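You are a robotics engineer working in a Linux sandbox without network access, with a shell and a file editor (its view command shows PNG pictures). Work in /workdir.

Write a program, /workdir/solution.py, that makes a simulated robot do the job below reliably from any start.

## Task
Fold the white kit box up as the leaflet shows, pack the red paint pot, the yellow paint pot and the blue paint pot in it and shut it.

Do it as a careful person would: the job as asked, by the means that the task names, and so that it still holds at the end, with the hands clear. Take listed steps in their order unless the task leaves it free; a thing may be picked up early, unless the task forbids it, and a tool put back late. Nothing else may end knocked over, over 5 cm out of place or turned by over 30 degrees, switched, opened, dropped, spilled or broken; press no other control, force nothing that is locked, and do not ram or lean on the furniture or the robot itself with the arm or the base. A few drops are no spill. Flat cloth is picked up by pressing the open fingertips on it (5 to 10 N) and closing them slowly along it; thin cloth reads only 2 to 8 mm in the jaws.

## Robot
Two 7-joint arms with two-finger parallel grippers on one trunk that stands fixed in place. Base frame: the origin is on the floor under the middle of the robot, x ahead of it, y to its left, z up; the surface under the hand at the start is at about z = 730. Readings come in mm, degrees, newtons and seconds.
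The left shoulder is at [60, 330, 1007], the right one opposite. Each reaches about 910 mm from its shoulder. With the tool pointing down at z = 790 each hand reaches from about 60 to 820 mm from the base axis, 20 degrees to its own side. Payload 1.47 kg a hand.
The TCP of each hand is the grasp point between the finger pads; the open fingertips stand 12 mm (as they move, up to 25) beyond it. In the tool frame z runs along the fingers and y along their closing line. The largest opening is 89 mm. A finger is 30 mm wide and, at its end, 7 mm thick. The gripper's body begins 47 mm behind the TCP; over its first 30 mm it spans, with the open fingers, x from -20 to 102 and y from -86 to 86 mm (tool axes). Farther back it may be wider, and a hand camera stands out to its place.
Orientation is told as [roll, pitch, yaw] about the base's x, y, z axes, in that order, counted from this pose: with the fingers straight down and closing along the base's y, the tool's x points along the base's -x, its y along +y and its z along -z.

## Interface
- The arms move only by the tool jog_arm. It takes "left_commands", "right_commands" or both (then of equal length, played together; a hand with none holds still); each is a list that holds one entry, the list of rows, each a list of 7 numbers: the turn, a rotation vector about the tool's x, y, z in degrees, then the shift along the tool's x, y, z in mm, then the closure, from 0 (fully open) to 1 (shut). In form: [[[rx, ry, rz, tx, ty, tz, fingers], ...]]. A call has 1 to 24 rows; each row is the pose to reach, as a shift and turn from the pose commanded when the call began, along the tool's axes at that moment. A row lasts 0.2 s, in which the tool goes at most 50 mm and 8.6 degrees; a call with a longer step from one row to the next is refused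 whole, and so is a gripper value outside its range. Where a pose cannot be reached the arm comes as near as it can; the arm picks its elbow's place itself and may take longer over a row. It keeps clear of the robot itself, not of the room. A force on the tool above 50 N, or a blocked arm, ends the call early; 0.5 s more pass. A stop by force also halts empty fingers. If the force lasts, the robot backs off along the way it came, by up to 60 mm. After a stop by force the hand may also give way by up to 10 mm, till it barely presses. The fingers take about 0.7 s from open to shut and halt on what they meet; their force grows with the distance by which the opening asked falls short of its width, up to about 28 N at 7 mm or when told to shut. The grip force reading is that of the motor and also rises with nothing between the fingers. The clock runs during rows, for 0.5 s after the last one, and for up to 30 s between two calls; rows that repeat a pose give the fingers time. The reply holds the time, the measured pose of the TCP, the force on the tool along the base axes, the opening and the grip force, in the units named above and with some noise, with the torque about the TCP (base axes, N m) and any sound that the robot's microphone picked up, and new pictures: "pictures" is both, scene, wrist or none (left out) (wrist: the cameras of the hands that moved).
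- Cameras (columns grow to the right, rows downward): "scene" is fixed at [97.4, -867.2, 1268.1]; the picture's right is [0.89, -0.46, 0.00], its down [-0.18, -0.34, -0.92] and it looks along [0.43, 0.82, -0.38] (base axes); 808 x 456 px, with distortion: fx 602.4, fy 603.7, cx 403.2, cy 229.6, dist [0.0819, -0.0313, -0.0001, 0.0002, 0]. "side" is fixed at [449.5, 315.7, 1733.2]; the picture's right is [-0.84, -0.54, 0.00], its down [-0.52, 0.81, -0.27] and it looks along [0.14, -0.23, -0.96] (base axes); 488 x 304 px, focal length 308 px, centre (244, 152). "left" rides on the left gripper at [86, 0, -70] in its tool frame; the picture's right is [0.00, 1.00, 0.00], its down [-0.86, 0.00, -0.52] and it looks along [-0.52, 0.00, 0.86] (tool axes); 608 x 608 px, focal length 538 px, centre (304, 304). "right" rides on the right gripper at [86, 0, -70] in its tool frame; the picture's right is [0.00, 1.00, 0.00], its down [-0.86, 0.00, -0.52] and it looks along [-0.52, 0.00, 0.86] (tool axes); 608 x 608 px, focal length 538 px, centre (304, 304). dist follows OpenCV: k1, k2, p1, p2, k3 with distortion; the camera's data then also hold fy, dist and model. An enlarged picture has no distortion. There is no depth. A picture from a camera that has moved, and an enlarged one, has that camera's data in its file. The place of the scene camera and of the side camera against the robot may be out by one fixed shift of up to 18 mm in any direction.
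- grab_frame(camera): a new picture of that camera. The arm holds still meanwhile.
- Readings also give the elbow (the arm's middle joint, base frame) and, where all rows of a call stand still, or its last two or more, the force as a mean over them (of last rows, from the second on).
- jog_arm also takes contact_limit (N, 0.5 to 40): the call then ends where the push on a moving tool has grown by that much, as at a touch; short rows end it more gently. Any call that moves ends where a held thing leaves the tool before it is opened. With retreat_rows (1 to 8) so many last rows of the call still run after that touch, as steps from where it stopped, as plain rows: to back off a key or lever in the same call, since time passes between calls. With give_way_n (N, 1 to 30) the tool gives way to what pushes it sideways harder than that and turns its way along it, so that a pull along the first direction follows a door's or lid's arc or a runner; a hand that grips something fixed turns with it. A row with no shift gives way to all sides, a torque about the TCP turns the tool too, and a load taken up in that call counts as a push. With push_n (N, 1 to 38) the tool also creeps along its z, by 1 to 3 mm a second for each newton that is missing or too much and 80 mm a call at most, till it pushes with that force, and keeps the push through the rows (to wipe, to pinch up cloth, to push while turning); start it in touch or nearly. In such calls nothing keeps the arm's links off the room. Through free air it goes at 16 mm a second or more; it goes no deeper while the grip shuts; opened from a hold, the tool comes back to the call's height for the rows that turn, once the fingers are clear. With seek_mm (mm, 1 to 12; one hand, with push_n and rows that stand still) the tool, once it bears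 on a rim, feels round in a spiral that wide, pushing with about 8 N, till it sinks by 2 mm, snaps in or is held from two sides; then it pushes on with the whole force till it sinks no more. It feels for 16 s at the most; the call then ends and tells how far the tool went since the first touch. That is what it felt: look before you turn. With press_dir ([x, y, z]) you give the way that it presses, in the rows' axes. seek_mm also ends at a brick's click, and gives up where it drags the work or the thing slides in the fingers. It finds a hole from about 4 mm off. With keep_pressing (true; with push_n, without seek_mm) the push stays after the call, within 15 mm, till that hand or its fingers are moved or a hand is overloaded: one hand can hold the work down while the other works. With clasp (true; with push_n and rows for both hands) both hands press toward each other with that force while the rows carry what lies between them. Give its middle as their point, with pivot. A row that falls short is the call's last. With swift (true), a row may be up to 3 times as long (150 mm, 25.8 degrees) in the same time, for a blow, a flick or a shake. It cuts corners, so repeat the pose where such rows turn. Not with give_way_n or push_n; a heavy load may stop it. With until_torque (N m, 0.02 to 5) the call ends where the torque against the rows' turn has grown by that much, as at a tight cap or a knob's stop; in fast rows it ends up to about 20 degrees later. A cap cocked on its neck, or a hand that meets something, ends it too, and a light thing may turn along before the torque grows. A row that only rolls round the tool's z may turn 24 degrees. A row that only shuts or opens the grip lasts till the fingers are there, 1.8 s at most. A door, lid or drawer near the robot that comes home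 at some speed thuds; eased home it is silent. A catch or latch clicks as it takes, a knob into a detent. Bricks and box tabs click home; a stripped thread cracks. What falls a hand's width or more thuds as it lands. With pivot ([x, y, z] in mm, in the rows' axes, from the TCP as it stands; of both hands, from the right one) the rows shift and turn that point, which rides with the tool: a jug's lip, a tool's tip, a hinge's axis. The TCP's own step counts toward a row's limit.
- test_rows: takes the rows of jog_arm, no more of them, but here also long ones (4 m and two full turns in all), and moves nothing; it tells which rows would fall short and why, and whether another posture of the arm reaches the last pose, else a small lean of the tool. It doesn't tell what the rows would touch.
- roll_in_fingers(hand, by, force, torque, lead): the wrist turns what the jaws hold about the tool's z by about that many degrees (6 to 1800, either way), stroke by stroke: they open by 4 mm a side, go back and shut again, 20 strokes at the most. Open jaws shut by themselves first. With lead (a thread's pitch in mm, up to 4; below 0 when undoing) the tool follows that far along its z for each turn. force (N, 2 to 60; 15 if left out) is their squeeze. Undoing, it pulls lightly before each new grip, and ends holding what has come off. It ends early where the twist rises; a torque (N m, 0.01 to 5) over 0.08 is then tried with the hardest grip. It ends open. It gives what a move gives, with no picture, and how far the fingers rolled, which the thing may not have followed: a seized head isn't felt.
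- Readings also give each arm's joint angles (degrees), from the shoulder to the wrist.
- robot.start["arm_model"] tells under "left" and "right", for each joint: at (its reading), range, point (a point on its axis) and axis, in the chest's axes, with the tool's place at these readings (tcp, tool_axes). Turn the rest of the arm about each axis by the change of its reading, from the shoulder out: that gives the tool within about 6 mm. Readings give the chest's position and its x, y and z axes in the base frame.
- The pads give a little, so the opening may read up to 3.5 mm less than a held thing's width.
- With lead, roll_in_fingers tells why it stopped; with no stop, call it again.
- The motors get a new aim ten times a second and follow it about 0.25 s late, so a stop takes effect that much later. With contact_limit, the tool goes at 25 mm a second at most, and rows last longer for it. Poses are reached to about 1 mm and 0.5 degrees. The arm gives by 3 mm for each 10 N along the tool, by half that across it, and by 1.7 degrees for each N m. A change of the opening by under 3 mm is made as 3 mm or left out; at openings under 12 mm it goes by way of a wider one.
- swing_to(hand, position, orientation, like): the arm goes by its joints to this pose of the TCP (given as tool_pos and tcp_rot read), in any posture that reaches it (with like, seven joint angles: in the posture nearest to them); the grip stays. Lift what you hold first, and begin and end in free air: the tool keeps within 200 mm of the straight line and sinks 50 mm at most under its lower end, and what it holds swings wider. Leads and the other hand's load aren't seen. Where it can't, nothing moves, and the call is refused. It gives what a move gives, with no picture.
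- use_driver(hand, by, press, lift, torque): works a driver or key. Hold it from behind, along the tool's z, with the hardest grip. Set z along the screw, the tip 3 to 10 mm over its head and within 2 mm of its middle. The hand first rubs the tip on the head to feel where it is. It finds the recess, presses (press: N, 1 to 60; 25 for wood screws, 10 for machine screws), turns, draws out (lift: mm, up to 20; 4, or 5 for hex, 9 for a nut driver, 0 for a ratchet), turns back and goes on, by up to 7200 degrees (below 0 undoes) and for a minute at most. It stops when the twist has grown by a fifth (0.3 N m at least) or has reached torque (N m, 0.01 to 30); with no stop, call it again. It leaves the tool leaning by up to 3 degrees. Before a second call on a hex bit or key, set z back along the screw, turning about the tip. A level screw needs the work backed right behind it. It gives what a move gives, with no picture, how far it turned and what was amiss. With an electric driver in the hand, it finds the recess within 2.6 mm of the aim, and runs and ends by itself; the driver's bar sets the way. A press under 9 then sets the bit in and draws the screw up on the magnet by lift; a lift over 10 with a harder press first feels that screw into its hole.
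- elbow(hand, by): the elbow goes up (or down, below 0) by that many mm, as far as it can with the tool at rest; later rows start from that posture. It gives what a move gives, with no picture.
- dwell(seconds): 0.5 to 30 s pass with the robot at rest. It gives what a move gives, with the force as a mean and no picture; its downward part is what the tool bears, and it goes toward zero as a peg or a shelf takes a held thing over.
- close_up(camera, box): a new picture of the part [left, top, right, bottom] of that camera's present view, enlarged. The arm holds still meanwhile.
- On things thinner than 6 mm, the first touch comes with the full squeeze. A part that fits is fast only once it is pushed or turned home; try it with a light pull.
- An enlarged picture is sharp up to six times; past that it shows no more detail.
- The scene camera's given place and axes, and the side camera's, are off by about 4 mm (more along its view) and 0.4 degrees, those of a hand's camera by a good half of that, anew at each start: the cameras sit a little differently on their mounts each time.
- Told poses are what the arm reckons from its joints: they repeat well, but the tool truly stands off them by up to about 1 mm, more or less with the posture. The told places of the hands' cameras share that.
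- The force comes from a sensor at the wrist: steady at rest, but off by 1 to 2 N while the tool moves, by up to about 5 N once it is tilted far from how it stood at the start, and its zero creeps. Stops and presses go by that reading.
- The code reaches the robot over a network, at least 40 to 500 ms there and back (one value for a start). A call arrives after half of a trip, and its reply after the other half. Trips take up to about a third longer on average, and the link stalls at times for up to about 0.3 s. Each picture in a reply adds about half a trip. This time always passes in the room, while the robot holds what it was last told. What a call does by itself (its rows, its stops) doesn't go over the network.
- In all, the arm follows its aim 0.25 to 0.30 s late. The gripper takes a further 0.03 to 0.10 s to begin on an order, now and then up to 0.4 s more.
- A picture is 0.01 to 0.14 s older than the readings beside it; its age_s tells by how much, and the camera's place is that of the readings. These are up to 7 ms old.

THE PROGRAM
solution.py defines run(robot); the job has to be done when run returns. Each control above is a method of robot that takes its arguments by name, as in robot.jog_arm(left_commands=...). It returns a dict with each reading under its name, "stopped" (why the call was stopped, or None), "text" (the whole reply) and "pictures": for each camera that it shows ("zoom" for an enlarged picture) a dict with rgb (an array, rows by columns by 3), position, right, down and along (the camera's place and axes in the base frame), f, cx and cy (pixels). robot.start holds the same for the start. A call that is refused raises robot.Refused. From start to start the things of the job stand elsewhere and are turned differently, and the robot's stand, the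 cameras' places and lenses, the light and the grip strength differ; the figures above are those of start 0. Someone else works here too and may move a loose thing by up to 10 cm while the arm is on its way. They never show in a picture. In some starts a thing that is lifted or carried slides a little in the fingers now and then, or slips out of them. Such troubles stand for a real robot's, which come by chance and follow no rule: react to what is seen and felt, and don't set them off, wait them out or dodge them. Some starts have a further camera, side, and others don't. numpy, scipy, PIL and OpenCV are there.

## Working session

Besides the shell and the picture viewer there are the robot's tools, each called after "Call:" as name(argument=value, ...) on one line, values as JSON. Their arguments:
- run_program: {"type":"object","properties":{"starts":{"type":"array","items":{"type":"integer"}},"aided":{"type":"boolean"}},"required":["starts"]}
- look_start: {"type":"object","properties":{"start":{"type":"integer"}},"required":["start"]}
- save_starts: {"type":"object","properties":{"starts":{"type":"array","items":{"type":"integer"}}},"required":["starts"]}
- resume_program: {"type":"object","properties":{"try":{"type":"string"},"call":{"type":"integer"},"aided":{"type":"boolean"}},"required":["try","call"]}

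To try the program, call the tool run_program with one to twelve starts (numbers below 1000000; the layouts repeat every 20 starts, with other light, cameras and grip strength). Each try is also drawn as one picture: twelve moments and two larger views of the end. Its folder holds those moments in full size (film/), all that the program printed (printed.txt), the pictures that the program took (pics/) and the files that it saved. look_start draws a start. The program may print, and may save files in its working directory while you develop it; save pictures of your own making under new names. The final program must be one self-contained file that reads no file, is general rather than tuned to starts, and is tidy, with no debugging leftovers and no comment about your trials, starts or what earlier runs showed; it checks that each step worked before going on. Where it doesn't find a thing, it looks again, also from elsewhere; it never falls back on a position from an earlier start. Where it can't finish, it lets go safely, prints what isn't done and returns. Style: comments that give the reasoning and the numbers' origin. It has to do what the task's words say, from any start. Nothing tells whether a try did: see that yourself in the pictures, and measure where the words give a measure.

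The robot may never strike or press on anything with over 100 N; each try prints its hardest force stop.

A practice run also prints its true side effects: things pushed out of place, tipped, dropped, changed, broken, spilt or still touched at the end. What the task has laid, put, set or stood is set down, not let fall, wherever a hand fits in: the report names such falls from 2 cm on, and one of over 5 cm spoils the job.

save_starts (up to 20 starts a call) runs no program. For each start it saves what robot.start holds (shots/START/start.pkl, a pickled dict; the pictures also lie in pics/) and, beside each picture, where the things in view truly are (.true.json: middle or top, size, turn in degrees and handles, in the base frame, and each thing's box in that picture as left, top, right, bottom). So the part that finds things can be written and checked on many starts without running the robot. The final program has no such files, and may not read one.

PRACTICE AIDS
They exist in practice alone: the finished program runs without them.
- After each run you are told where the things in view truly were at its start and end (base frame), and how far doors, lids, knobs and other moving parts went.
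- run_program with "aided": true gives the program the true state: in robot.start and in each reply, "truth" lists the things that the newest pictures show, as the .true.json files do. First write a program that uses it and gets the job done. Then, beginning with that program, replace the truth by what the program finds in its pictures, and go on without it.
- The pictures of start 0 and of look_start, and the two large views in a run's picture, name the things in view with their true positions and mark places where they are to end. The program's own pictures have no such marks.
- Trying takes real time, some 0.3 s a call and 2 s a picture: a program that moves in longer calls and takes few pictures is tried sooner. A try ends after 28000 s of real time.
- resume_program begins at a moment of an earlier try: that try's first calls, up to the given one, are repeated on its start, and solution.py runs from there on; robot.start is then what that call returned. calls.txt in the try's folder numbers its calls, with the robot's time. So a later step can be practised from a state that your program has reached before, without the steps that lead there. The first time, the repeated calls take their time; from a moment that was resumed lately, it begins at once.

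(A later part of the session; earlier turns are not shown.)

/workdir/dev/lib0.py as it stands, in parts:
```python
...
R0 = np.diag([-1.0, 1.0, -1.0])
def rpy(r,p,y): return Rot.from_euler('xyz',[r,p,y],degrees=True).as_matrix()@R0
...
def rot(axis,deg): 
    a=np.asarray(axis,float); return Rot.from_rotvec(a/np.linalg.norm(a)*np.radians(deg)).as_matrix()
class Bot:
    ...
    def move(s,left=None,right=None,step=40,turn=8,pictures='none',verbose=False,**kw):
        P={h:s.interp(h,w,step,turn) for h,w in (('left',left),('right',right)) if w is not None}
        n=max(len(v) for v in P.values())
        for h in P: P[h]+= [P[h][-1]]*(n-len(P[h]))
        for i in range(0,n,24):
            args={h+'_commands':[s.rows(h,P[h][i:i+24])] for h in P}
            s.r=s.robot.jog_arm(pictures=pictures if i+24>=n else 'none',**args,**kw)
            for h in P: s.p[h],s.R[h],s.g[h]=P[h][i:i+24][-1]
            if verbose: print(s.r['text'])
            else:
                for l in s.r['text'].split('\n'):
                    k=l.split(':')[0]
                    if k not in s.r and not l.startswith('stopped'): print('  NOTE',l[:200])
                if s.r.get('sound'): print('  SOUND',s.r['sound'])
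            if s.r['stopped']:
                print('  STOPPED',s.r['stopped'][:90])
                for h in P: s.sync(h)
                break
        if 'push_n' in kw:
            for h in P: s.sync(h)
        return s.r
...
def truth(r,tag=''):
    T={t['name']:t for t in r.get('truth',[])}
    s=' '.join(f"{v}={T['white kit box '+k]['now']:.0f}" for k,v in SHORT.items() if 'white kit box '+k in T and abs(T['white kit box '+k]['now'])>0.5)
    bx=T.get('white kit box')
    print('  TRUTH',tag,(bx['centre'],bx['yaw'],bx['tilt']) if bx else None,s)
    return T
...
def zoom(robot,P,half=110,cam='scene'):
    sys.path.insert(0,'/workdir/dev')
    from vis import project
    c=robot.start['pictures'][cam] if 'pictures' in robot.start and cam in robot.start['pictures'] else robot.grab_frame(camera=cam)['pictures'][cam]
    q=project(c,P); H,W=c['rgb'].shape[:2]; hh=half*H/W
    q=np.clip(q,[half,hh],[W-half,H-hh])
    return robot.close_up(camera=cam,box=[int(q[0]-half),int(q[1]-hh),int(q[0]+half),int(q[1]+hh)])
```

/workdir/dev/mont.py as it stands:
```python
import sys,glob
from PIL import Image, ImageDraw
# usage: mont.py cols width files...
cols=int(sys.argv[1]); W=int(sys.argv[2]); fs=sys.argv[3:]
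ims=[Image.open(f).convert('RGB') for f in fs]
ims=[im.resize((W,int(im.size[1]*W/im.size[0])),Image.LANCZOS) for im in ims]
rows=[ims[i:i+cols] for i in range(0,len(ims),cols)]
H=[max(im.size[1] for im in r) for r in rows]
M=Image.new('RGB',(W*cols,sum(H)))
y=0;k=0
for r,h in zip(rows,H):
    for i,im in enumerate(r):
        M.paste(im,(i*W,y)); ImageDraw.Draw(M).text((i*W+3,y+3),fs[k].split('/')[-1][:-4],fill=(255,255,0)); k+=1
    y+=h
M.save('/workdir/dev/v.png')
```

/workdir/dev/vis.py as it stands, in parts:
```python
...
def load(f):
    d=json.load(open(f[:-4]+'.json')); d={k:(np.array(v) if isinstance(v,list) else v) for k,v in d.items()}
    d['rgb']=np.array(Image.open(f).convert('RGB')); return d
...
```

Call:
run_program(starts=[9], aided=true)

```text
start 9: the program ran to its end; ended at 44 s after 28 calls; force stops 0; side effects: none; picture: runs/006_start9/film.png
truly, at the start (base frame, mm): white kit box middle [519.0, 236.0, 731.0], turned 0.0 degrees; red paint pot middle [467.0, -87.0, 744.0], turned 96.0 degrees; white kit box inside top [519.0, 238.0, 733.0], turned 0.0 degrees; yellow paint pot middle [624.0, -29.0, 744.0], turned -147.0 degrees; blue paint pot middle [646.0, -115.0, 744.0], turned -120.0 degrees; white kit box left side middle [396.0, 236.0, 731.0], turned to 0.0 degrees (shut 90.0, open 0.0); white kit box left back ear middle [396.0, 348.0, 731.0], turned to 0.0 degrees (shut 90.0, open 0.0); white kit box back wall middle [519.0, 349.0, 731.0], turned to -0.0 degrees (shut 90.0, open 0.0); white kit box left front ear middle [396.0, 123.0, 731.0], turned to -0.0 degrees (shut 90.0, open 0.0); white kit box front wall middle [519.0, 123.0, 731.0], turned to -0.0 degrees (shut 90.0, open 0.0); white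 kit box right side middle [642.0, 236.0, 731.0], turned to 0.0 degrees (shut 90.0, open 0.0); white kit box left lid wing middle [406.0, 461.0, 731.0], turned to 0.0 degrees (shut 90.0, open 0.0); white kit box lid middle [519.0, 457.0, 731.0], turned to 0.0 degrees (shut 90.0, open 0.0); white kit box wall top middle [519.0, 93.0, 731.0], turned to -0.0 degrees (shut 90.0, open 0.0); white kit box right back ear middle [642.0, 348.0, 731.0], turned to 0.0 degrees (shut 90.0, open 0.0); white kit box inner wall middle [519.0, 63.0, 731.0], turned to -0.0 degrees (shut 90.0, open 0.0)
truly, at the end (base frame, mm): white kit box middle [524.0, 236.0, 732.0], turned 0.0 degrees; red paint pot middle [467.0, -87.0, 744.0], turned 96.0 degrees; white kit box inside top [524.0, 238.0, 733.0], turned 0.0 degrees; yellow paint pot middle [624.0, -29.0, 744.0], turned -147.0 degrees; blue paint pot middle [646.0, -115.0, 744.0], turned -120.0 degrees; white kit box front wall middle [525.0, 123.0, 732.0], turned to 0.0 degrees (shut 90.0, open 0.0); white kit box left side middle [401.0, 235.0, 732.0], turned to -0.0 degrees (shut 90.0, open 0.0); white kit box right side middle [647.0, 237.0, 732.0], turned to 0.0 degrees (shut 90.0, open 0.0); white kit box wall top middle [525.0, 93.0, 732.0], turned to -0.0 degrees (shut 90.0, open 0.0); white kit box right front ear middle [648.0, 125.0, 732.0], turned to 0.0 degrees (shut 90.0, open 0.0); white kit box inner wall middle [525.0, 64.0, 732.0], turned to -0.0 degrees (shut 90.0, open 0.0); white kit box left back ear middle [400.0, 348.0, 732.0], turned to 0.0 degrees (shut 90.0, open 0.0); white kit box left front ear middle [402.0, 123.0, 732.0], turned to 0.0 degrees (shut 90.0, open 0.0); white kit box back wall middle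 [523.0, 350.0, 732.0], turned to -0.0 degrees (shut 90.0, open 0.0); white kit box right back ear middle [646.0, 350.0, 732.0], turned to -0.0 degrees (shut 90.0, open 0.0); white kit box left lid wing middle [410.0, 460.0, 732.0], turned to -0.0 degrees (shut 90.0, open 0.0)
truly, parts that move: white kit box left side turns from 90 (shut) to 0 (open) degrees: 0 at the start, 0 to 0 on the way, -0 at the end; white kit box left back ear turns from 90 (shut) to 0 (open) degrees: 0 at the start, 0 to 0 on the way, 0 at the end; white kit box back wall turns from 90 (shut) to 0 (open) degrees: -0 at the start, -0 to -0 on the way, -0 at the end; white kit box left front ear turns from 90 (shut) to 0 (open) degrees: -0 at the start, -0 to -0 on the way, 0 at the end; white kit box front wall turns from 90 (shut) to 0 (open) degrees: -0 at the start, -0 to -0 on the way, 0 at the end; white kit box right side turns from 90 (shut) to 0 (open) degrees: 0 at the start, 0 to 0 on the way, 0 at the end; white kit box left lid wing turns from 90 (shut) to 0 (open) degrees: 0 at the start, 0 to 0 on the way, -0 at the end; white kit box lid turns from 90 (shut) to 0 (open) degrees: 0 at the start, 0 to 0 on the way, 0 at the end
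] err [0. 0. 0.] rot [0.0, 0.0, 0.1] F [-0.1, -0.2, -0.3] w 0.0 gf 18.1
 left t 12.0 pos [346.9, 256.1, 754.4] err [-0.1  0.1 -0.5] rot [-0.1, 0.0, 0.1] F [0.0, -0.1, -0.3] w 0.0 gf 18.2
-166 left t 13.8 pos [353.0, 256.2, 754.6] err [ 0.   0.2 -0.3] rot [0.0, 0.0, 0.1] F [-0.4, -0.1, -0.5] w 0.0 gf 18.2
-164 left t 15.3 pos [354.6, 255.6, 754.8] err [-0.4 -0.4 -0.1] rot [-0.1, 0.0, 0.1] F [-0.1, 0.0, -0.1] w 0.0 gf 17.9
-162 left t 16.8 pos [356.8, 255.9, 754.8] err [-0.2 -0.1 -0.1] rot [0.0, 0.0, 0.1] F [-0.2, 0.1, -0.5] w 0.0 gf 18.1
-161 left t 18.3 pos [357.8, 255.5, 754.5] err [-0.2 -0.5 -0.4] rot [0.0, 0.0, 0.1] F [-0.1, -0.1, -0.3] w 0.0 gf 17.5
-160 left t 19.8 pos [359.2, 256.2, 754.8] err [ 0.2  0.2 -0.1] rot [0.0, 0.0, 0.1] F [0.1, -0.2, -0.2] w 0.0 gf 17.7
 right t 19.8 pos [559.7, 188.6, 774.4] err [  0.4   0.  -15. ] rot [0.1, 0.0, -0.1] F [0.1, -0.1, 0.4] w 88.9 gf 0.1
2 left t 21.2 pos [358.9, 255.9, 756.1] err [-0.1 -0.1 -0.5] rot [-0.1, 0.0, 0.1] F [0.0, -0.3, -0.3] w 0.0 gf 18.3
4 left t 22.7 pos [358.9, 256.2, 758.2] err [-0.2  0.2 -0. ] rot [-0.1, 0.0, 0.1] F [-0.1, -0.1, -0.6] w 0.0 gf 18.3
6 left t 24.1 pos [359.8, 256.0, 760.1] err [0.5 0.  0.2] rot [-0.1, 0.0, 0.1] F [0.0, 0.1, -0.5] w 0.0 gf 17.9
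10 left t 25.8 pos [359.9, 256.2, 763.2] err [0.1 0.2 0. ] rot [-0.1, 0.0, 0.1] F [-0.2, 0.0, -0.6] w 0.0 gf 18.3
  TRUTH  ([524.0, 236.0, 732.0], 0.0, 0) 
15 left t 28.1 pos [360.3, 255.5, 766.8] err [-0.5 -0.5 -0.4] rot [-0.1, 0.0, 0.1] F [0.0, -0.1, -0.5] w 0.0 gf 18.4
20 left t 29.9 pos [362.1, 256.2, 770.8] err [-0.1  0.2 -0.4] rot [-0.1, 0.0, 0.1] F [0.0, 0.2, -0.2] w 0.0 gf 17.4
30 left t 32.1 pos [366.4, 256.2, 778.4] err [ 0.3  0.2 -0.4] rot [0.0, 0.0, 0.1] F [0.0, -0.1, -0.5] w 0.0 gf 18.2
  TRUTH  ([524.0, 236.0, 732.0], 0.0, 0) 
40 left t 34.9 pos [371.3, 255.4, 785.9] err [-0.1 -0.6  0.3] rot [-0.1, 0.0, 0.1] F [0.1, 0.4, -0.4] w 0.0 gf 18.1
50 left t 37.1 pos [377.9, 256.2, 791.5] err [-0.   0.2  0.1] rot [-0.1, 0.0, 0.1] F [-0.3, -0.1, -0.5] w 0.0 gf 18.0
  TRUTH  ([524.0, 236.0, 732.0], 0.0, 0) 
60 left t 39.8 pos [385.4, 255.8, 795.5] err [-0.1 -0.2 -0.7] rot [-0.1, 0.0, 0.1] F [0.1, -0.1, 0.1] w 0.0 gf 17.7
70 left t 42.1 pos [394.1, 256.4, 799.5] err [ 0.2  0.4 -0.2] rot [-0.1, 0.0, 0.1] F [-0.1, 0.2, -0.6] w 0.0 gf 18.4
  TRUTH  ([524.0, 236.0, 732.0], 0.0, 0) 
  TRUTH  ([524.0, 236.0, 732.0], 0.0, 0) 
 right t 43.9 pos [559.6, 188.6, 774.2] err [  0.3   0.  -15.2] rot [0.1, 0.0, -0.1] F [0.1, 0.0, 0.3] w 88.9 gf 0.0
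```

```bash
cd /workdir; head -8 runs/006_start9/printed.txt
```

```text
 right t 4.6 pos [559.5, 188.7, 836.9] err [ -9.5 -22.3  89.9] rot [0.1, 0.0, -0.1] F [0.0, -0.3, 0.4] w 88.9 gf 0.1
 right t 7.0 pos [559.3, 188.6, 789.4] err [0. 0. 0.] rot [0.2, 0.0, -0.1] F [-0.1, 0.1, 0.1] w 88.9 gf 0.2
 left t 8.7 pos [346.6, 256.9, 759.8] err [-0.4  0.9  0.3] rot [0.0, 0.2, 0.1] F [-0.2, -0.2, -0.2] w 0.0 gf 18.4
  STOPPED stopped in row 7 (left hand): the force on the tool changed by as much as was asked; the c
 left t 10.9 pos [346.9, 256.1, 754.3] err [0. 0. 0.] rot [0.0, 0.0, 0.1] F [-0.1, -0.2, -0.3] w 0.0 gf 18.1
 left t 12.0 pos [346.9, 256.1, 754.4] err [-0.1  0.1 -0.5] rot [-0.1, 0.0, 0.1] F [0.0, -0.1, -0.3] w 0.0 gf 18.2
-166 left t 13.8 pos [353.0, 256.2, 754.6] err [ 0.   0.2 -0.3] rot [0.0, 0.0, 0.1] F [-0.4, -0.1, -0.5] w 0.0 gf 18.2
-164 left t 15.3 pos [354.6, 255.6, 754.8] err [-0.4 -0.4 -0.1] rot [-0.1, 0.0, 0.1] F [-0.1, 0.0, -0.1] w 0.0 gf 17.9
```

```bash
cd /workdir
python3 - <<'EOF'
s=open('/workdir/dev/lib0.py').read()
s=s.replace("""                    if k not in s.r and not l.startswith('stopped'): print('  NOTE',l[:200])
                if s.r.get('sound'): print('  SOUND',s.r['sound'])
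""","""                    if not (k in ('time','chest position','chest axes') or k.startswith(('left_','right_','stopped')) or 'joints allow' in k): print('  NOTE',l[:220])
""")
s+='''
class Frame:
    def __init__(s,c,yaw): s.c=np.array([c[0],c[1],730.]); s.yaw=yaw; s.M=rot([0,0,1],yaw)
    def P(s,u,v,z): return s.c+s.M@np.array([u,v,z],float)
    def R(s,r=0,p=0,y=0): return s.M@rot([0,1,0],p)@rot([1,0,0],r)@rot([0,0,1],y)@R0
    def tip(s,u,v,z,R=None,g=1.0,off=(0,0,24.5)):
        R=s.R() if R is None else R
        return (s.P(u,v,z)-R@np.array(off,float),R,g)
    def loc(s,p): return s.M.T@(np.array(p)-s.c)
    def show(s,b,h,tag='',off=(0,0,24.5)):
        r=b.r; R=rpy(*r[h+'_tcp_rot']); p=np.array(r[h+'_tool_pos'])
        print(tag,h[0],'t',r['time'],'tip',np.round(s.loc(p+R@np.array(off)),1),'err',np.round(s.M.T@(p-b.p[h]),1),'F',np.round(s.M.T@np.array(r[h+'_wrist_force']),1),'w',r[h+'_width'])
def frame_of(r):
    T={t['name']:t for t in r['truth']}; bx=T['white kit box']
    return Frame(bx['centre'],bx['yaw'])
'''
open('/workdir/dev/lib0.py','w').write(s)
EOF
cat > dev/e.py <<'EOF'
def run(robot):
    b=Bot(robot); F=frame_of(robot.start)
    RH=F.R(r=15)
    b.move(left=[F.tip(-172,40,150)],right=[F.tip(30,-55,150,RH)])
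    b.move(right=[F.tip(30,-55,8,RH)]); F.show(b,'right')
    b.move(right=[(None,)]*8,push_n=25,keep_pressing=True,press_dir=list(RH.T@[0,0,-1.])); F.show(b,'right')
    V=-20
    b.move(left=[F.tip(-172,V,60),F.tip(-172,V,5)]); F.show(b,'left')
    b.move(left=[F.tip(-172,V,-3)],step=1,contact_limit=2); F.show(b,'left')
    z0=b.r['left_tool_pos'][2]-730-24.5
    for u in (-168,-164,-162,-161,-160):
        b.move(left=[F.tip(u,V,z0+0.8)]*3,step=2); F.show(b,'left',u)
    F.show(b,'right')
    u0=-160
    for th in (2,4,6,10,15,20,30,40,50,60,70):
        t=np.radians(th); r=53
        b.move(left=[F.tip(u0+53-r*np.cos(t),V,z0+0.8+r*np.sin(t)*0.9)]*3,step=2)
        F.show(b,'left',th)
        if th in (10,30,50,70): truth(zoom(robot,F.P(-100,0,30)))
    b.move(left=[F.tip(-190,V,50)])
    truth(zoom(robot,F.P(-100,0,30)))
    F.show(b,'right')
EOF
cat dev/lib0.py dev/e.py > solution.py
cat > dev/kin.py <<'EOF'
import numpy as np,pickle
from scipy.spatial.transform import Rotation as Rot
S=pickle.load(open('/workdir/shots/0/start.pkl','rb'))
def fk(h,q,M=S['arm_model']):
    m=M[h]; R=np.eye(3); t=np.zeros(3); pts=[]; axs=[]
    for i in range(7):
        a=R@np.array(m['axis'][i]); p=R@np.array(m['point'][i])+t
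        pts.append(p); axs.append(a)
        Q=Rot.from_rotvec(a/np.linalg.norm(a)*np.radians(q[i]-m['at'][i])).as_matrix()
        R=Q@R; t=Q@(t-p)+p
    o=np.array([0,0,1007.])
    return R@np.array(m['tcp'])+t+o, R@np.array(m['tool_axes']).T, np.array(pts)+o, np.array(axs)
if __name__=='__main__':
    np.set_printoptions(precision=1,suppress=True)
    for h in ('left','right'):
        p,R,pts,ax=fk(h,np.zeros(7)); print(p,R,pts,ax,sep='\n')
    print(fk('right',[27.1, 27.0, -11.0, 120.2, 8.8, 33.8, -170.2])[0])
EOF
python3 dev/kin.py
```

```text
[ -41.1  330.  1889.2]
[[-1.  0.  0.]
 [-0. -1.  0.]
 [ 0.  0.  1.]]
[[  60.   330.  1007. ]
 [  60.   330.  1007. ]
 [  60.   330.  1300. ]
 [ 112.5  330.  1300. ]
 [  34.9  330.  1642.5]
 [  34.9  330.  1642.5]
 [ -41.1  330.  1739.4]]
[[ 0.  0. -1.]
 [ 0.  1.  0.]
 [ 0.  0. -1.]
 [-0.  1. -0.]
 [ 0.  0. -1.]
 [-0.  1. -0.]
 [-0. -0. -1.]]
[ -41.1 -330.  1889.3]
[[-1.  0. -0.]
 [-0. -1.  0.]
 [-0.  0.  1.]]
[[  60.  -330.  1007. ]
 [  60.  -330.  1007. ]
 [  60.  -330.  1300. ]
 [ 112.5 -330.  1300. ]
 [  35.  -330.  1642.5]
 [  35.  -330.  1642.5]
 [ -41.1 -330.  1739.5]]
[[ 0.  0.  1.]
 [-0.  1.  0.]
 [ 0. -0.  1.]
 [-0.  1. -0.]
 [ 0.  0.  1.]
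 [-0.  1.  0.]
 [-0.  0.  1.]]
[ 545.1 -190.2  754.4]
```

Call:
run_program(starts=[13], aided=true)

```text
start 13: the program ran to its end; ended at 40 s after 27 calls; force stops 0; side effects: kit box is still touched; picture: runs/007_start13/film.png
truly, at the start (base frame, mm): white kit box middle [438.0, 122.0, 731.0], turned -11.0 degrees; red paint pot middle [655.0, -100.0, 744.0], turned -19.0 degrees; white kit box inside top [438.0, 124.0, 733.0], turned -11.0 degrees; yellow paint pot middle [509.0, -224.0, 744.0], turned 86.0 degrees; blue paint pot middle [657.0, -233.0, 744.0], turned 76.0 degrees; white kit box back wall middle [459.0, 233.0, 731.0], turned to -0.0 degrees (shut 90.0, open 0.0); white kit box left side middle [317.0, 145.0, 731.0], turned to -0.0 degrees (shut 90.0, open 0.0); white kit box right side middle [559.0, 99.0, 731.0], turned to 0.0 degrees (shut 90.0, open 0.0); white kit box front wall middle [416.0, 11.0, 731.0], turned to -0.0 degrees (shut 90.0, open 0.0); white kit box left back ear middle [338.0, 256.0, 731.0], turned to 0.0 degrees (shut 90.0, open 0.0); white kit box right back ear middle [580.0, 209.0, 731.0], turned to 0.0 degrees (shut 90.0, open 0.0); white kit box wall top middle [410.0, -19.0, 731.0], turned to -0.0 degrees (shut 90.0, open 0.0); white kit box left front ear middle [296.0, 35.0, 731.0], turned to -0.0 degrees (shut 90.0, open 0.0); white kit box right front ear middle [537.0, -12.0, 731.0], turned to -0.0 degrees (shut 90.0, open 0.0); white kit box lid middle [480.0, 339.0, 731.0], turned to 0.0 degrees (shut 90.0, open 0.0); white kit box inner wall middle [405.0, -47.0, 731.0], turned to -0.0 degrees (shut 90.0, open 0.0)
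truly, at the end (base frame, mm): white kit box middle [441.0, 125.0, 731.0], turned -11.0 degrees; red paint pot middle [655.0, -100.0, 744.0], turned -19.0 degrees; white kit box inside top [442.0, 126.0, 733.0], turned -11.0 degrees; yellow paint pot middle [509.0, -224.0, 744.0], turned 86.0 degrees; blue paint pot middle [657.0, -233.0, 744.0], turned 76.0 degrees; white kit box front wall middle [420.0, 14.0, 731.0], turned to 0.0 degrees (shut 90.0, open 0.0); white kit box wall top middle [414.0, -16.0, 732.0], turned to -0.0 degrees (shut 90.0, open 0.0); white kit box left side middle [321.0, 148.0, 732.0], turned to 0.4 degrees (shut 90.0, open 0.0); white kit box right front ear middle [541.0, -9.0, 732.0], turned to 0.0 degrees (shut 90.0, open 0.0); white kit box right side middle [562.0, 101.0, 731.0], turned to 0.0 degrees (shut 90.0, open 0.0); white kit box inner wall middle [408.0, -45.0, 732.0], turned to -0.0 degrees (shut 90.0, open 0.0); white kit box left front ear middle [299.0, 38.0, 732.0], turned to 0.0 degrees (shut 90.0, open 0.0); white kit box left back ear middle [342.0, 259.0, 732.0], turned to 0.0 degrees (shut 90.0, open 0.0); white kit box back wall middle [463.0, 236.0, 732.0], turned to 0.0 degrees (shut 90.0, open 0.0); white kit box right back ear middle [584.0, 212.0, 732.0], turned to 0.0 degrees (shut 90.0, open 0.0); white kit box left lid wing middle [374.0, 367.0, 732.0], turned to 0.0 degrees (shut 90.0, open 0.0)
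truly, parts that move: white kit box back wall turns from 90 (shut) to 0 (open) degrees: -0 at the start, -0 to 0.1 on the way, 0 at the end; white kit box left side turns from 90 (shut) to 0 (open) degrees: -0 at the start, -0 to 6.2 on the way, 0.4 at the end; white kit box right side turns from 90 (shut) to 0 (open) degrees: 0 at the start, 0 to 0 on the way, 0 at the end; white kit box front wall turns from 90 (shut) to 0 (open) degrees: -0 at the start, -0 to -0 on the way, 0 at the end; white kit box left back ear turns from 90 (shut) to 0 (open) degrees: 0 at the start, 0 to 0 on the way, 0 at the end; white kit box right back ear turns from 90 (shut) to 0 (open) degrees: 0 at the start, 0 to 0 on the way, 0 at the end; white kit box wall top turns from 90 (shut) to 0 (open) degrees: -0 at the start, -0 to -0 on the way, -0 at the end; white kit box left front ear turns from 90 (shut) to 0 (open) degrees: -0 at the start, -0 to -0 on the way, 0 at the end
 r t 4.4 tip [ 30.2 -56.    7.2] err [ 0.1 -1.  -0.8] F [0.1 0.  0. ] w 0.0
 r t 6.7 tip [ 31.7 -53.4   2.3] err [0. 0. 0.] F [-5.3 -6.6 25. ] w 0.0
 l t 8.4 tip [-172.6  -20.1    5.3] err [-0.6 -0.1  0.3] F [-0.4  0.3  0.3] w 0.0
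 l t 10.7 tip [-172.   -19.9   -3.2] err [-0.1  0.1 -0.2] F [-0.2  0.5  0. ] w 0.0
-168 l t 12.4 tip [-168.7  -20.2   -2.4] err [-0.8 -0.2  0. ] F [-0.2  0.3 -0.2] w 0.0
-164 l t 13.9 tip [-164.   -20.3   -2.4] err [-0.  -0.3  0. ] F [-0.2  0.5  0.1] w 0.0
-162 l t 15.2 tip [-162.8  -20.1   -2.8] err [-0.8 -0.1 -0.4] F [-1.2  0.3  0.1] w 0.0
-161 l t 16.5 tip [-162.8  -20.1   -2.8] err [-1.8 -0.1 -0.4] F [-2.9  0.6  0.8] w 0.0
-160 l t 17.8 tip [-162.7  -19.9   -2.8] err [-2.6  0.  -0.4] F [-5.6  0.6  2.2] w 0.0
 r t 17.8 tip [ 32.2 -52.9   2.4] err [0.4 0.4 0.1] F [-4.2 -5.5 24. ] w 0.0
2 l t 19.1 tip [-162.2  -19.6   -1.8] err [-2.2  0.4 -1.1] F [-4.5  0.1 -0.5] w 0.0
4 l t 20.4 tip [-162.   -19.6   -0.5] err [-2.1  0.3 -1.4] F [-3.1  1.  -1.1] w 0.0
6 l t 21.7 tip [-162.2  -19.7    1.7] err [-2.4  0.2 -0.9] F [-3.   0.9 -1. ] w 0.0
10 l t 23.2 tip [-161.7  -19.4    4.6] err [-2.4  0.5 -1.3] F [-4.1  0.1 -1.7] w 0.0
  TRUTH  ([441.0, 124.0, 731.0], -11.0, 0) LS=6
15 l t 25.2 tip [-158.2  -20.3   10. ] err [-0.  -0.3  0.1] F [-0.1  0.2  0.3] w 0.0
20 l t 26.9 tip [-157.1  -21.    14. ] err [-0.4 -1.   0.1] F [0.1 0.2 0.3] w 0.0
30 l t 29.0 tip [-153.   -20.1   21.7] err [-0.2 -0.1  0.3] F [-0.4  0.2  0. ] w 0.0
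  TRUTH  ([441.0, 125.0, 731.0], -11.0, 0) 
40 l t 31.3 tip [-148.5  -20.4   28.2] err [-0.9 -0.4 -0.1] F [-0.3  0.3  0.1] w 0.0
50 l t 33.4 tip [-141.4  -20.7   34.5] err [-0.4 -0.7  0.4] F [-0.5  0.3  0.1] w 0.0
  TRUTH  ([441.0, 125.0, 731.0], -11.0, 0) 
60 l t 35.8 tip [-133.9  -20.6   39.4] err [-0.4 -0.6  0.5] F [-0.   0.2  0.1] w 0.0
70 l t 37.9 tip [-125.9  -20.1   42.8] err [-0.9 -0.1  0.4] F [ 0.1  0.2 -0.1] w 0.0
  TRUTH  ([441.0, 125.0, 731.0], -11.0, 0) 
  TRUTH  ([441.0, 125.0, 731.0], -11.0, 0) 
 r t 40.0 tip [ 33.3 -51.9   2.2] err [ 1.6  1.4 -0.1] F [-3.6 -4.8 25. ] w 0.0
```

```bash
cd /workdir; cat > dev/e.py <<'EOF'
def run(robot):
    b=Bot(robot); F=frame_of(robot.start)
    RH=F.R(p=10); oh=(0,0,12)
    RL=F.R(p=-4,y=90)
    s=np.sign((F.M.T@RL[:,1])[0]); ol=(0,s*44.4,12)
    L=lambda u,z,R=RL:F.tip(u,0,z,R,0,ol)
    b.move(left=[([400,330,1000],RL)],right=[F.tip(-50,-100,200,RH,0,oh)])
    b.move(right=[F.tip(-50,0,100,RH,0,oh),F.tip(-50,0,8,RH,0,oh)]); F.show(b,'right',off=oh)
    b.move(right=[(None,)]*8,push_n=25,keep_pressing=True,press_dir=list(RH.T@[0,0,-1.])); F.show(b,'right',off=oh)
    b.move(left=[F.tip(160,180,200,RL,0,ol),L(160,100),L(160,5)]); F.show(b,'left',off=ol)
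    b.move(left=[L(160,-3)],step=1,contact_limit=2); F.show(b,'left',off=ol)
    z0=F.loc(b.p['left']+b.R['left']@np.array(ol))[2]
    for u in (152,150,148,147,146,145):
        b.move(left=[L(u,z0+0.8)]*3,step=2); F.show(b,'left',u,off=ol)
    F.show(b,'right',off=oh)
    u0=145
    for th in (2,4,6,10,15,20,30,40,50,60):
        t=np.radians(th); r=53
        b.move(left=[L(u0-53+r*np.cos(t),z0+0.8+r*np.sin(t)*0.9)]*3,step=2)
        F.show(b,'left',th,off=ol)
        if th in (10,30,60): truth(zoom(robot,F.P(100,0,30)))
    for th in (75,90,105,120,135,150):
        t=np.radians(th); r=42
        b.move(left=[L(96.5+r*np.cos(t)+1.5*np.sin(t),1.4+r*np.sin(t)-1.5*np.cos(t))]*3,step=4)
        F.show(b,'left',th,off=ol)
        if th in (90,120,150):
            truth(zoom(robot,F.P(100,0,30)))
            b.move(left=[L(110,42),L(150,42)],step=10)
            truth(zoom(robot,F.P(100,0,30)),'released')
            b.move(left=[L(110,42)],step=10)
    robot.dwell(seconds=20)
    truth(zoom(robot,F.P(100,0,30)),'20s')
    F.show(b,'right',off=oh)
EOF
cat dev/lib0.py dev/e.py > solution.py
```

```text
(no output)
```

Call:
run_program(starts=[13], aided=true)

```text
start 13: the program ran to its end; ended at 77 s after 44 calls; force stops 0; side effects: kit box is still touched; picture: runs/008_start13/film.png
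truly, at the start (base frame, mm): white kit box middle [438.0, 122.0, 731.0], turned -11.0 degrees; red paint pot middle [655.0, -100.0, 744.0], turned -19.0 degrees; white kit box inside top [438.0, 124.0, 733.0], turned -11.0 degrees; yellow paint pot middle [509.0, -224.0, 744.0], turned 86.0 degrees; blue paint pot middle [657.0, -233.0, 744.0], turned 76.0 degrees; white kit box back wall middle [459.0, 233.0, 731.0], turned to -0.0 degrees (shut 90.0, open 0.0); white kit box left side middle [317.0, 145.0, 731.0], turned to -0.0 degrees (shut 90.0, open 0.0); white kit box right side middle [559.0, 99.0, 731.0], turned to 0.0 degrees (shut 90.0, open 0.0); white kit box front wall middle [416.0, 11.0, 731.0], turned to -0.0 degrees (shut 90.0, open 0.0); white kit box left back ear middle [338.0, 256.0, 731.0], turned to 0.0 degrees (shut 90.0, open 0.0); white kit box right back ear middle [580.0, 209.0, 731.0], turned to 0.0 degrees (shut 90.0, open 0.0); white kit box wall top middle [410.0, -19.0, 731.0], turned to -0.0 degrees (shut 90.0, open 0.0); white kit box left front ear middle [296.0, 35.0, 731.0], turned to -0.0 degrees (shut 90.0, open 0.0); white kit box right front ear middle [537.0, -12.0, 731.0], turned to -0.0 degrees (shut 90.0, open 0.0); white kit box lid middle [480.0, 339.0, 731.0], turned to 0.0 degrees (shut 90.0, open 0.0); white kit box inner wall middle [405.0, -47.0, 731.0], turned to -0.0 degrees (shut 90.0, open 0.0)
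truly, at the end (base frame, mm): white kit box middle [440.0, 124.0, 731.0], turned -11.0 degrees; red paint pot middle [655.0, -100.0, 744.0], turned -19.0 degrees; white kit box inside top [440.0, 125.0, 733.0], turned -11.0 degrees; yellow paint pot middle [509.0, -224.0, 744.0], turned 86.0 degrees; blue paint pot middle [657.0, -233.0, 744.0], turned 76.0 degrees; white kit box left side middle [319.0, 148.0, 732.0], turned to 0.1 degrees (shut 90.0, open 0.0); white kit box right side middle [561.0, 100.0, 731.0], turned to 0.0 degrees (shut 90.0, open 0.0); white kit box back wall middle [462.0, 235.0, 731.0], turned to 0.0 degrees (shut 90.0, open 0.0); white kit box front wall middle [418.0, 13.0, 732.0], turned to 0.1 degrees (shut 90.0, open 0.0); white kit box left back ear middle [341.0, 258.0, 732.0], turned to 0.0 degrees (shut 90.0, open 0.0); white kit box left front ear middle [297.0, 37.0, 732.0], turned to 0.0 degrees (shut 90.0, open 0.0); white kit box wall top middle [412.0, -17.0, 732.0], turned to -0.0 degrees (shut 90.0, open 0.0); white kit box right back ear middle [582.0, 210.0, 732.0], turned to 0.0 degrees (shut 90.0, open 0.0); white kit box right front ear middle [539.0, -10.0, 732.0], turned to -0.0 degrees (shut 90.0, open 0.0); kit box leaflet middle [745.0, 192.0, 863.0], turned -101.0 degrees; white kit box inner wall middle [406.0, -46.0, 732.0], turned to -0.0 degrees (shut 90.0, open 0.0)
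truly, parts that move: white kit box back wall turns from 90 (shut) to 0 (open) degrees: -0 at the start, -0 to 0.1 on the way, 0 at the end; white kit box left side turns from 90 (shut) to 0 (open) degrees: -0 at the start, -0 to 0.1 on the way, 0.1 at the end; white kit box right side turns from 90 (shut) to 0 (open) degrees: 0 at the start, 0 to 0 on the way, 0 at the end; white kit box front wall turns from 90 (shut) to 0 (open) degrees: -0 at the start, -0 to 0.1 on the way, 0.1 at the end; white kit box left back ear turns from 90 (shut) to 0 (open) degrees: 0 at the start, 0 to 0 on the way, 0 at the end; white kit box right back ear turns from 90 (shut) to 0 (open) degrees: 0 at the start, 0 to 0 on the way, 0 at the end; white kit box wall top turns from 90 (shut) to 0 (open) degrees: -0 at the start, -0 to -0 on the way, -0 at the end; white kit box left front ear turns from 90 (shut) to 0 (open) degrees: -0 at the start, -0 to -0 on the way, 0 at the end
 mm and 0.0 degrees)
30 l t 30.6 tip [156.1  11.4  98. ] err [18.3 11.6 76.5] F [0.  0.3 0.2] w 88.7
  TRUTH  ([439.0, 123.0, 731.0], -11.0, 0) 
  NOTE left hand out of reach, approached as far as the arm can: row 2 (row 2: the arm would meet the other arm; short by 3.0 mm and 0.0 degrees)
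40 l t 31.9 tip [156.1  11.4  98. ] err [23.6 11.6 69.7] F [0.1 0.1 0.3] w 88.7
  NOTE left hand out of reach, approached as far as the arm can: row 2 (row 2: the arm would meet the other arm; short by 3.0 mm and 0.0 degrees)
50 l t 33.0 tip [156.1  11.4  98. ] err [30.1 11.6 63.8] F [0.2 0.1 0.2] w 88.7
  NOTE left hand out of reach, approached as far as the arm can: row 2 (row 2: the arm would meet the other arm; short by 4.0 mm and 0.0 degrees)
60 l t 34.1 tip [156.1  11.4  98. ] err [37.7 11.6 59. ] F [0.  0.4 0.1] w 88.7
  TRUTH  ([439.0, 123.0, 731.0], -11.0, 0) 
  NOTE left hand out of reach, approached as far as the arm can: row 1 (row 1: the arm would meet the other arm; short by 3.0 mm and 0.0 degrees)
75 l t 35.2 tip [156.1  11.4  98. ] err [47.3 11.6 56.5] F [-0.   0.2  0.1] w 88.7
  NOTE left hand out of reach, approached as far as the arm can: row 1 (row 1: the arm would meet the other arm; short by 4.0 mm and 0.0 degrees)
90 l t 36.1 tip [156.1  11.4  98. ] err [58.2 11.6 54.7] F [0.  0.  0.1] w 88.7
  TRUTH  ([439.0, 123.0, 731.0], -11.0, 0) 
  TRUTH released ([439.0, 123.0, 731.0], -11.0, 0) 
  NOTE left hand out of reach, approached as far as the arm can: row 4 (row 4: the arm would meet the other arm; short by 4.0 mm and 0.0 degrees)
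105 l t 41.7 tip [157.1  11.6  96.9] err [70.1 11.8 54.7] F [0.1 0.3 0.1] w 88.7
  NOTE left hand out of reach, approached as far as the arm can: row 1 (row 1: the arm would meet the other arm; short by 3.0 mm and 0.0 degrees)
120 l t 42.6 tip [156.7  11.3  97.1] err [79.9 11.5 58.7] F [0.  0.  0.2] w 88.7
  TRUTH  ([439.0, 123.0, 731.0], -11.0, 0) 
  TRUTH released ([439.0, 123.0, 731.0], -11.0, 0) 
135 l t 50.2 tip [147.9  11.8  90.2] err [80.1 11.9 58.3] F [1.3 0.2 0.4] w 88.7
  NOTE left hand out of reach, approached as far as the arm can: row 2 (row 2: the arm would meet the other arm; short by 5.0 mm and 0.0 degrees)
150 l t 51.3 tip [146.5  11.6  89.4] err [85.7 11.8 66.1] F [2.5 0.7 1.1] w 88.7
  TRUTH  ([439.0, 124.0, 731.0], -11.0, 0) 
  TRUTH released ([439.0, 124.0, 731.0], -11.0, 0) 
  TRUTH 20s ([440.0, 124.0, 731.0], -11.0, 0) 
 r t 56.1 tip [-48.2   3.4   4.2] err [ 1.   1.8 -0.2] F [-3.8 -4.6 24.4] w 89.3
```

```bash
cd /workdir; head -6 runs/008_start13/printed.txt; python3 dev/mont.py 2 808 runs/008_start13/film/0[25]*.png; ls runs/008_start13/pics | grep side
```

```text
 r t 4.9 tip [-49.6   0.5   8.4] err [0.4 0.4 0.4] F [-0.   0.1 -0.3] w 88.7
 r t 7.2 tip [-49.2   1.6   4.5] err [0. 0. 0.] F [-5.6 -7.3 24.2] w 89.3
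  NOTE left hand out of reach, approached as far as the arm can: row 12 (row 12: the arm would meet the other arm; short by 13.0 mm and 0.0 degrees)
 l t 11.1 tip [159.5  11.6 105.4] err [ -0.5  11.7 100.5] F [0.2 0.4 0. ] w 88.7
 l t 13.4 tip [160.   11.   97.5] err [  0.   11.1 100.6] F [-0.2  0.3  0.3] w 88.7
  NOTE left hand out of reach, approached as far as the arm can: row 4 (row 4: the arm would meet the other arm; short by 4.0 mm and 0.0 degrees)
000_side.json
000_side.png
```

View /workdir/dev/v.png

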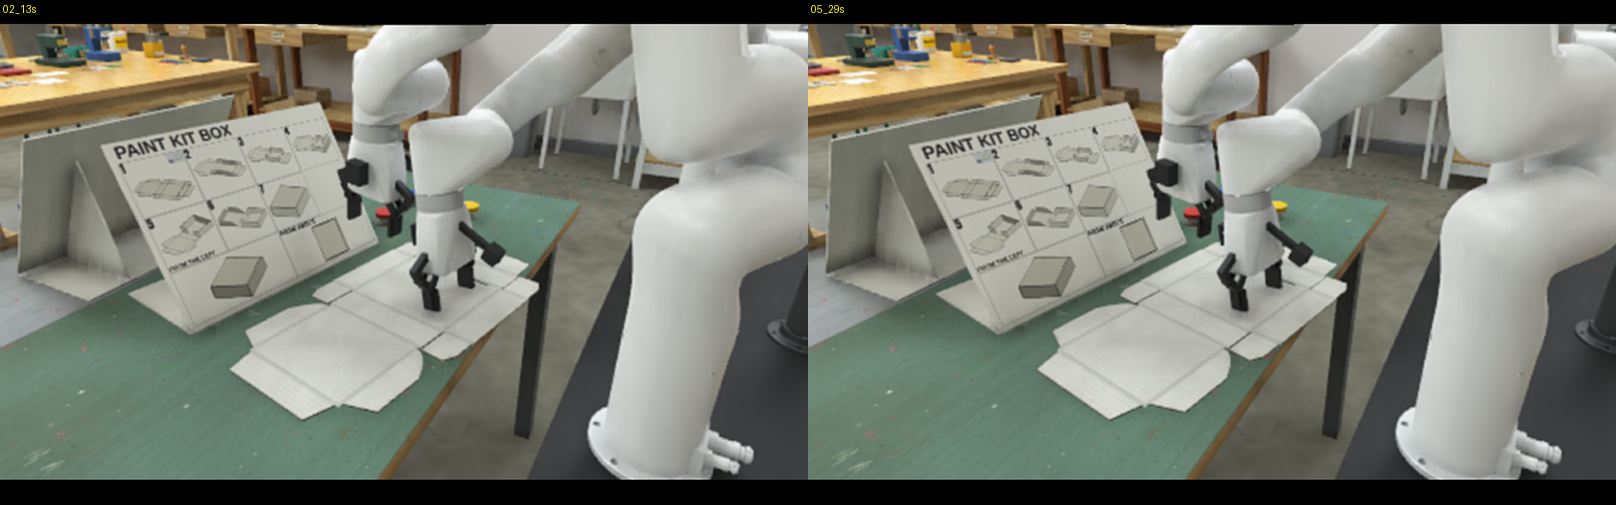

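```bash
cd /workdir
cat >> dev/lib0.py <<'EOF'
_log=open('log.txt','w'); _print=print
def print(*a): _print(*a,file=_log,flush=True)
EOF
cat > dev/e.py <<'EOF'
def run(robot):
    b=Bot(robot); F=frame_of(robot.start)
    RH=F.R(r=35,p=15)
    RL=F.R(p=-4,y=90)
    s=-np.sign((F.M.T@RL[:,1])[0]); ol=(0,s*44.4,12)
    L=lambda u,z,R=RL:F.tip(u,0,z,R,0,ol)
    b.move(left=[([350,330,1000],RL)],right=[F.tip(50,-100,200,RH)])
    b.move(right=[F.tip(50,0,100,RH),F.tip(50,0,13,RH)]); F.show(b,'right')
    b.move(right=[(None,)]*8,push_n=25,keep_pressing=True,press_dir=list(RH.T@[0,0,-1.])); F.show(b,'right')
    b.move(left=[F.tip(-160,100,150,RL,0,ol),L(-160,60),L(-160,5)]); F.show(b,'left',off=ol)
    z0=0
    for u in (-152,-150,-148,-146,-145,-144,-143):
        b.move(left=[L(u,z0+0.8)]*3,step=2); F.show(b,'left',u,off=ol)
        if np.linalg.norm(b.r['left_wrist_force'])>8: break
    F.show(b,'right')
    u0=u
    for th in (2,4,6,10,15,20,30,40,50,60):
        t=np.radians(th); r=53
        b.move(left=[L(u0+53-r*np.cos(t),z0+0.8+r*np.sin(t)*0.9)]*3,step=2)
        F.show(b,'left',th,off=ol)
        if th in (10,30,60): truth(zoom(robot,F.P(-100,0,30)))
    for th in (75,90,105,120,135,150):
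        t=np.radians(th); r=42
        b.move(left=[L(-96.5-r*np.cos(t)-1.5*np.sin(t),1.4+r*np.sin(t)-1.5*np.cos(t))]*3,step=4)
        F.show(b,'left',th,off=ol)
        if th in (90,120,150):
            truth(zoom(robot,F.P(-100,0,30)))
            b.move(left=[L(-110,42),L(-150,42)],step=10)
            truth(zoom(robot,F.P(-100,0,30)),'released')
            if th<150: b.move(left=[L(-110,42)],step=10)
    robot.dwell(seconds=20)
    truth(zoom(robot,F.P(-100,0,30)),'20s')
    F.show(b,'right')
EOF
cat dev/lib0.py dev/e.py > solution.py
```

```text
(no output)
```

Call:
run_program(starts=[13], aided=true)

```text
start 13: the program ran to its end; ended at 82 s after 43 calls; force stops 0; side effects: kit box is still touched; picture: runs/009_start13/film.png
truly, at the start (base frame, mm): white kit box middle [438.0, 122.0, 731.0], turned -11.0 degrees; red paint pot middle [655.0, -100.0, 744.0], turned -19.0 degrees; white kit box inside top [438.0, 124.0, 733.0], turned -11.0 degrees; yellow paint pot middle [509.0, -224.0, 744.0], turned 86.0 degrees; blue paint pot middle [657.0, -233.0, 744.0], turned 76.0 degrees; white kit box back wall middle [459.0, 233.0, 731.0], turned to -0.0 degrees (shut 90.0, open 0.0); white kit box left side middle [317.0, 145.0, 731.0], turned to -0.0 degrees (shut 90.0, open 0.0); white kit box right side middle [559.0, 99.0, 731.0], turned to 0.0 degrees (shut 90.0, open 0.0); white kit box front wall middle [416.0, 11.0, 731.0], turned to -0.0 degrees (shut 90.0, open 0.0); white kit box left back ear middle [338.0, 256.0, 731.0], turned to 0.0 degrees (shut 90.0, open 0.0); white kit box right back ear middle [580.0, 209.0, 731.0], turned to 0.0 degrees (shut 90.0, open 0.0); white kit box wall top middle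 [410.0, -19.0, 731.0], turned to -0.0 degrees (shut 90.0, open 0.0); white kit box left front ear middle [296.0, 35.0, 731.0], turned to -0.0 degrees (shut 90.0, open 0.0); white kit box right front ear middle [537.0, -12.0, 731.0], turned to -0.0 degrees (shut 90.0, open 0.0); white kit box lid middle [480.0, 339.0, 731.0], turned to 0.0 degrees (shut 90.0, open 0.0); white kit box inner wall middle [405.0, -47.0, 731.0], turned to -0.0 degrees (shut 90.0, open 0.0)
truly, at the end (base frame, mm): white kit box middle [442.0, 125.0, 731.0], turned -11.0 degrees; red paint pot middle [655.0, -100.0, 744.0], turned -19.0 degrees; white kit box inside top [442.0, 127.0, 733.0], turned -11.0 degrees; yellow paint pot middle [509.0, -224.0, 744.0], turned 86.0 degrees; blue paint pot middle [657.0, -233.0, 744.0], turned 76.0 degrees; white kit box left side middle [321.0, 148.0, 732.0], turned to 0.0 degrees (shut 90.0, open 0.0); white kit box right side middle [563.0, 102.0, 732.0], turned to 0.1 degrees (shut 90.0, open 0.0); white kit box front wall middle [421.0, 14.0, 732.0], turned to 0.0 degrees (shut 90.0, open 0.0); white kit box right front ear middle [542.0, -9.0, 732.0], turned to 0.0 degrees (shut 90.0, open 0.0); white kit box left front ear middle [300.0, 37.0, 732.0], turned to -0.0 degrees (shut 90.0, open 0.0); white kit box left back ear middle [342.0, 258.0, 732.0], turned to 0.0 degrees (shut 90.0, open 0.0); white kit box back wall middle [463.0, 236.0, 731.0], turned to 0.1 degrees (shut 90.0, open 0.0); white kit box wall top middle [415.0, -16.0, 732.0], turned to -0.0 degrees (shut 90.0, open 0.0); white kit box right back ear middle [584.0, 213.0, 732.0], turned to 0.1 degrees (shut 90.0, open 0.0); white kit box inner wall middle [410.0, -45.0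, 732.0], turned to -0.0 degrees (shut 90.0, open 0.0); white kit box left lid wing middle [373.0, 367.0, 732.0], turned to -0.0 degrees (shut 90.0, open 0.0)
truly, parts that move: white kit box back wall turns from 90 (shut) to 0 (open) degrees: -0 at the start, -0 to 0.1 on the way, 0.1 at the end; white kit box left side turns from 90 (shut) to 0 (open) degrees: -0 at the start, -0 to 7.3 on the way, 0 at the end; white kit box right side turns from 90 (shut) to 0 (open) degrees: 0 at the start, 0 to 0.1 on the way, 0.1 at the end; white kit box front wall turns from 90 (shut) to 0 (open) degrees: -0 at the start, -0 to -0 on the way, 0 at the end; white kit box left back ear turns from 90 (shut) to 0 (open) degrees: 0 at the start, 0 to 0 on the way, 0 at the end; white kit box right back ear turns from 90 (shut) to 0 (open) degrees: 0 at the start, 0 to 0.1 on the way, 0.1 at the end; white kit box wall top turns from 90 (shut) to 0 (open) degrees: -0 at the start, -0 to -0 on the way, -0 at the end; white kit box left front ear turns from 90 (shut) to 0 (open) degrees: -0 at the start, -0 to -0 on the way, -0 at the end
```

```bash
cd /workdir; cat $(ls -d runs/* | tail -1)/log.txt | cut -c1-170
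```

```text
 r t 4.8 tip [49.7  0.2 12.6] err [-0.3  0.2 -0.4] F [0.5 0.3 0. ] w 0.0
 r t 7.1 tip [51.2  1.8  7. ] err [0. 0. 0.] F [-4.4 -7.2 24.2] w 0.0
 l t 9.9 tip [-160.3   -1.     5.7] err [-0.3 -1.   0.6] F [0.2 0.  0.4] w 88.7
-152 l t 12.0 tip [-152.3   -0.2    1. ] err [-0.3 -0.3  0.2] F [-0.1  0.2  0.2] w 88.7
-150 l t 13.3 tip [-1.503e+02 -1.000e-01  1.100e+00] err [-0.3 -0.2  0.3] F [-0.1  0.3  0.2] w 88.7
-148 l t 14.6 tip [-147.6   -0.2    1.2] err [ 0.4 -0.3  0.4] F [-0.   0.1  0.1] w 88.7
-146 l t 15.9 tip [-147.5   -0.2    0.8] err [-1.4 -0.2 -0.2] F [-2.6 -0.  -0.2] w 88.7
-145 l t 17.2 tip [-1.473e+02 -1.000e-01  7.000e-01] err [-2.2 -0.2 -0.4] F [-5.   0.7  1.5] w 88.7
-144 l t 18.5 tip [-147.2   -0.     0.7] err [-3.1 -0.2 -0.4] F [-4.5  1.   1.4] w 88.7
-143 l t 19.8 tip [-146.9   -0.2    0.8] err [-3.7 -0.4 -0.6] F [-6.7  0.8  3. ] w 88.7
 r t 19.8 tip [52.5  2.7  7. ] err [1.3 0.9 0. ] F [-3.2 -5.2 24.2] w 0.0
2 l t 21.1 tip [-1.463e+02  1.000e-01  1.300e+00] err [-3.2 -0.1 -1.5] F [-5.9  0.7 -0.1] w 88.7
4 l t 22.4 tip [-146.1    0.3    3. ] err [-3.2  0.1 -1.4] F [-4.2  0.2 -0.6] w 88.7
6 l t 23.7 tip [-145.9    0.4    4.6] err [-3.1  0.2 -1.5] F [-4.8  1.3 -1.1] w 88.7
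10 l t 25.2 tip [-145.6    0.3    7.4] err [-3.4  0.1 -2. ] F [-4.8  1.6 -1.7] w 88.7
  TRUTH  ([441.0, 125.0, 731.0], -11.0, 0) LS=7
15 l t 27.2 tip [-141.2   -0.6   13.4] err [-0.  -0.7  0.3] F [-0.2  0.4  0. ] w 88.7
20 l t 28.9 tip [-139.8   -0.4   17.4] err [-0.  -0.5  0.3] F [0.1 0.2 0. ] w 88.7
30 l t 31.0 tip [-136.1   -0.3   25.1] err [-0.2 -0.4  0.5] F [-0.   0.2 -0.1] w 88.7
  TRUTH  ([441.0, 125.0, 731.0], -11.0, 0) 
40 l t 33.3 tip [-131.    -0.7   31.5] err [-0.4 -0.7  0.1] F [-0.2  0.4  0.4] w 88.7
50 l t 35.4 tip [-1.246e+02  1.000e-01  3.740e+01] err [-0.6  0.   0.1] F [-0.2  0.2  0.1] w 88.7
60 l t 37.5 tip [-117.1   -0.    42.5] err [-0.6 -0.1  0.4] F [-0.   0.2  0.1] w 88.7
  TRUTH  ([442.0, 125.0, 731.0], -11.0, 0) 
75 l t 39.3 tip [-108.9   -0.7   41.4] err [-0.1 -0.7 -0.1] F [0.2 0.  0. ] w 88.7
90 l t 41.0 tip [-98.4  -0.3  43.3] err [-0.4 -0.4 -0.1] F [-0.   0.2  0.1] w 88.7
  TRUTH  ([442.0, 125.0, 731.0], -11.0, 0) 
  TRUTH released ([442.0, 125.0, 731.0], -11.0, 0) 
105 l t 47.2 tip [-87.8  -0.2  42.1] err [-0.7 -0.3 -0.2] F [-0.   0.2  0. ] w 88.7
120 l t 48.9 tip [-76.9  -0.1  39. ] err [-0.1 -0.2  0.5] F [-0.1 -0.   0.2] w 88.7
  TRUTH  ([442.0, 125.0, 731.0], -11.0, 0) 
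  TRUTH released ([442.0, 125.0, 731.0], -11.0, 0) 
135 l t 56.5 tip [-68.4  -0.2  32.1] err [-0.5 -0.3 -0. ] F [-0.1  0.1  0.3] w 88.7
150 l t 58.1 tip [-62.1  -1.   27.2] err [-1.9 -1.1  5.3] F [-11.2   1.9  11.6] w 88.7
  TRUTH  ([442.0, 125.0, 731.0], -11.0, 0) 
  TRUTH released ([442.0, 125.0, 731.0], -11.0, 0) 
  TRUTH 20s ([442.0, 125.0, 731.0], -11.0, 0) 
 r t 61.1 tip [53.6  3.8  6.7] err [ 2.2  1.9 -0.3] F [-1.5 -3.1 24.7] w 0.0
```

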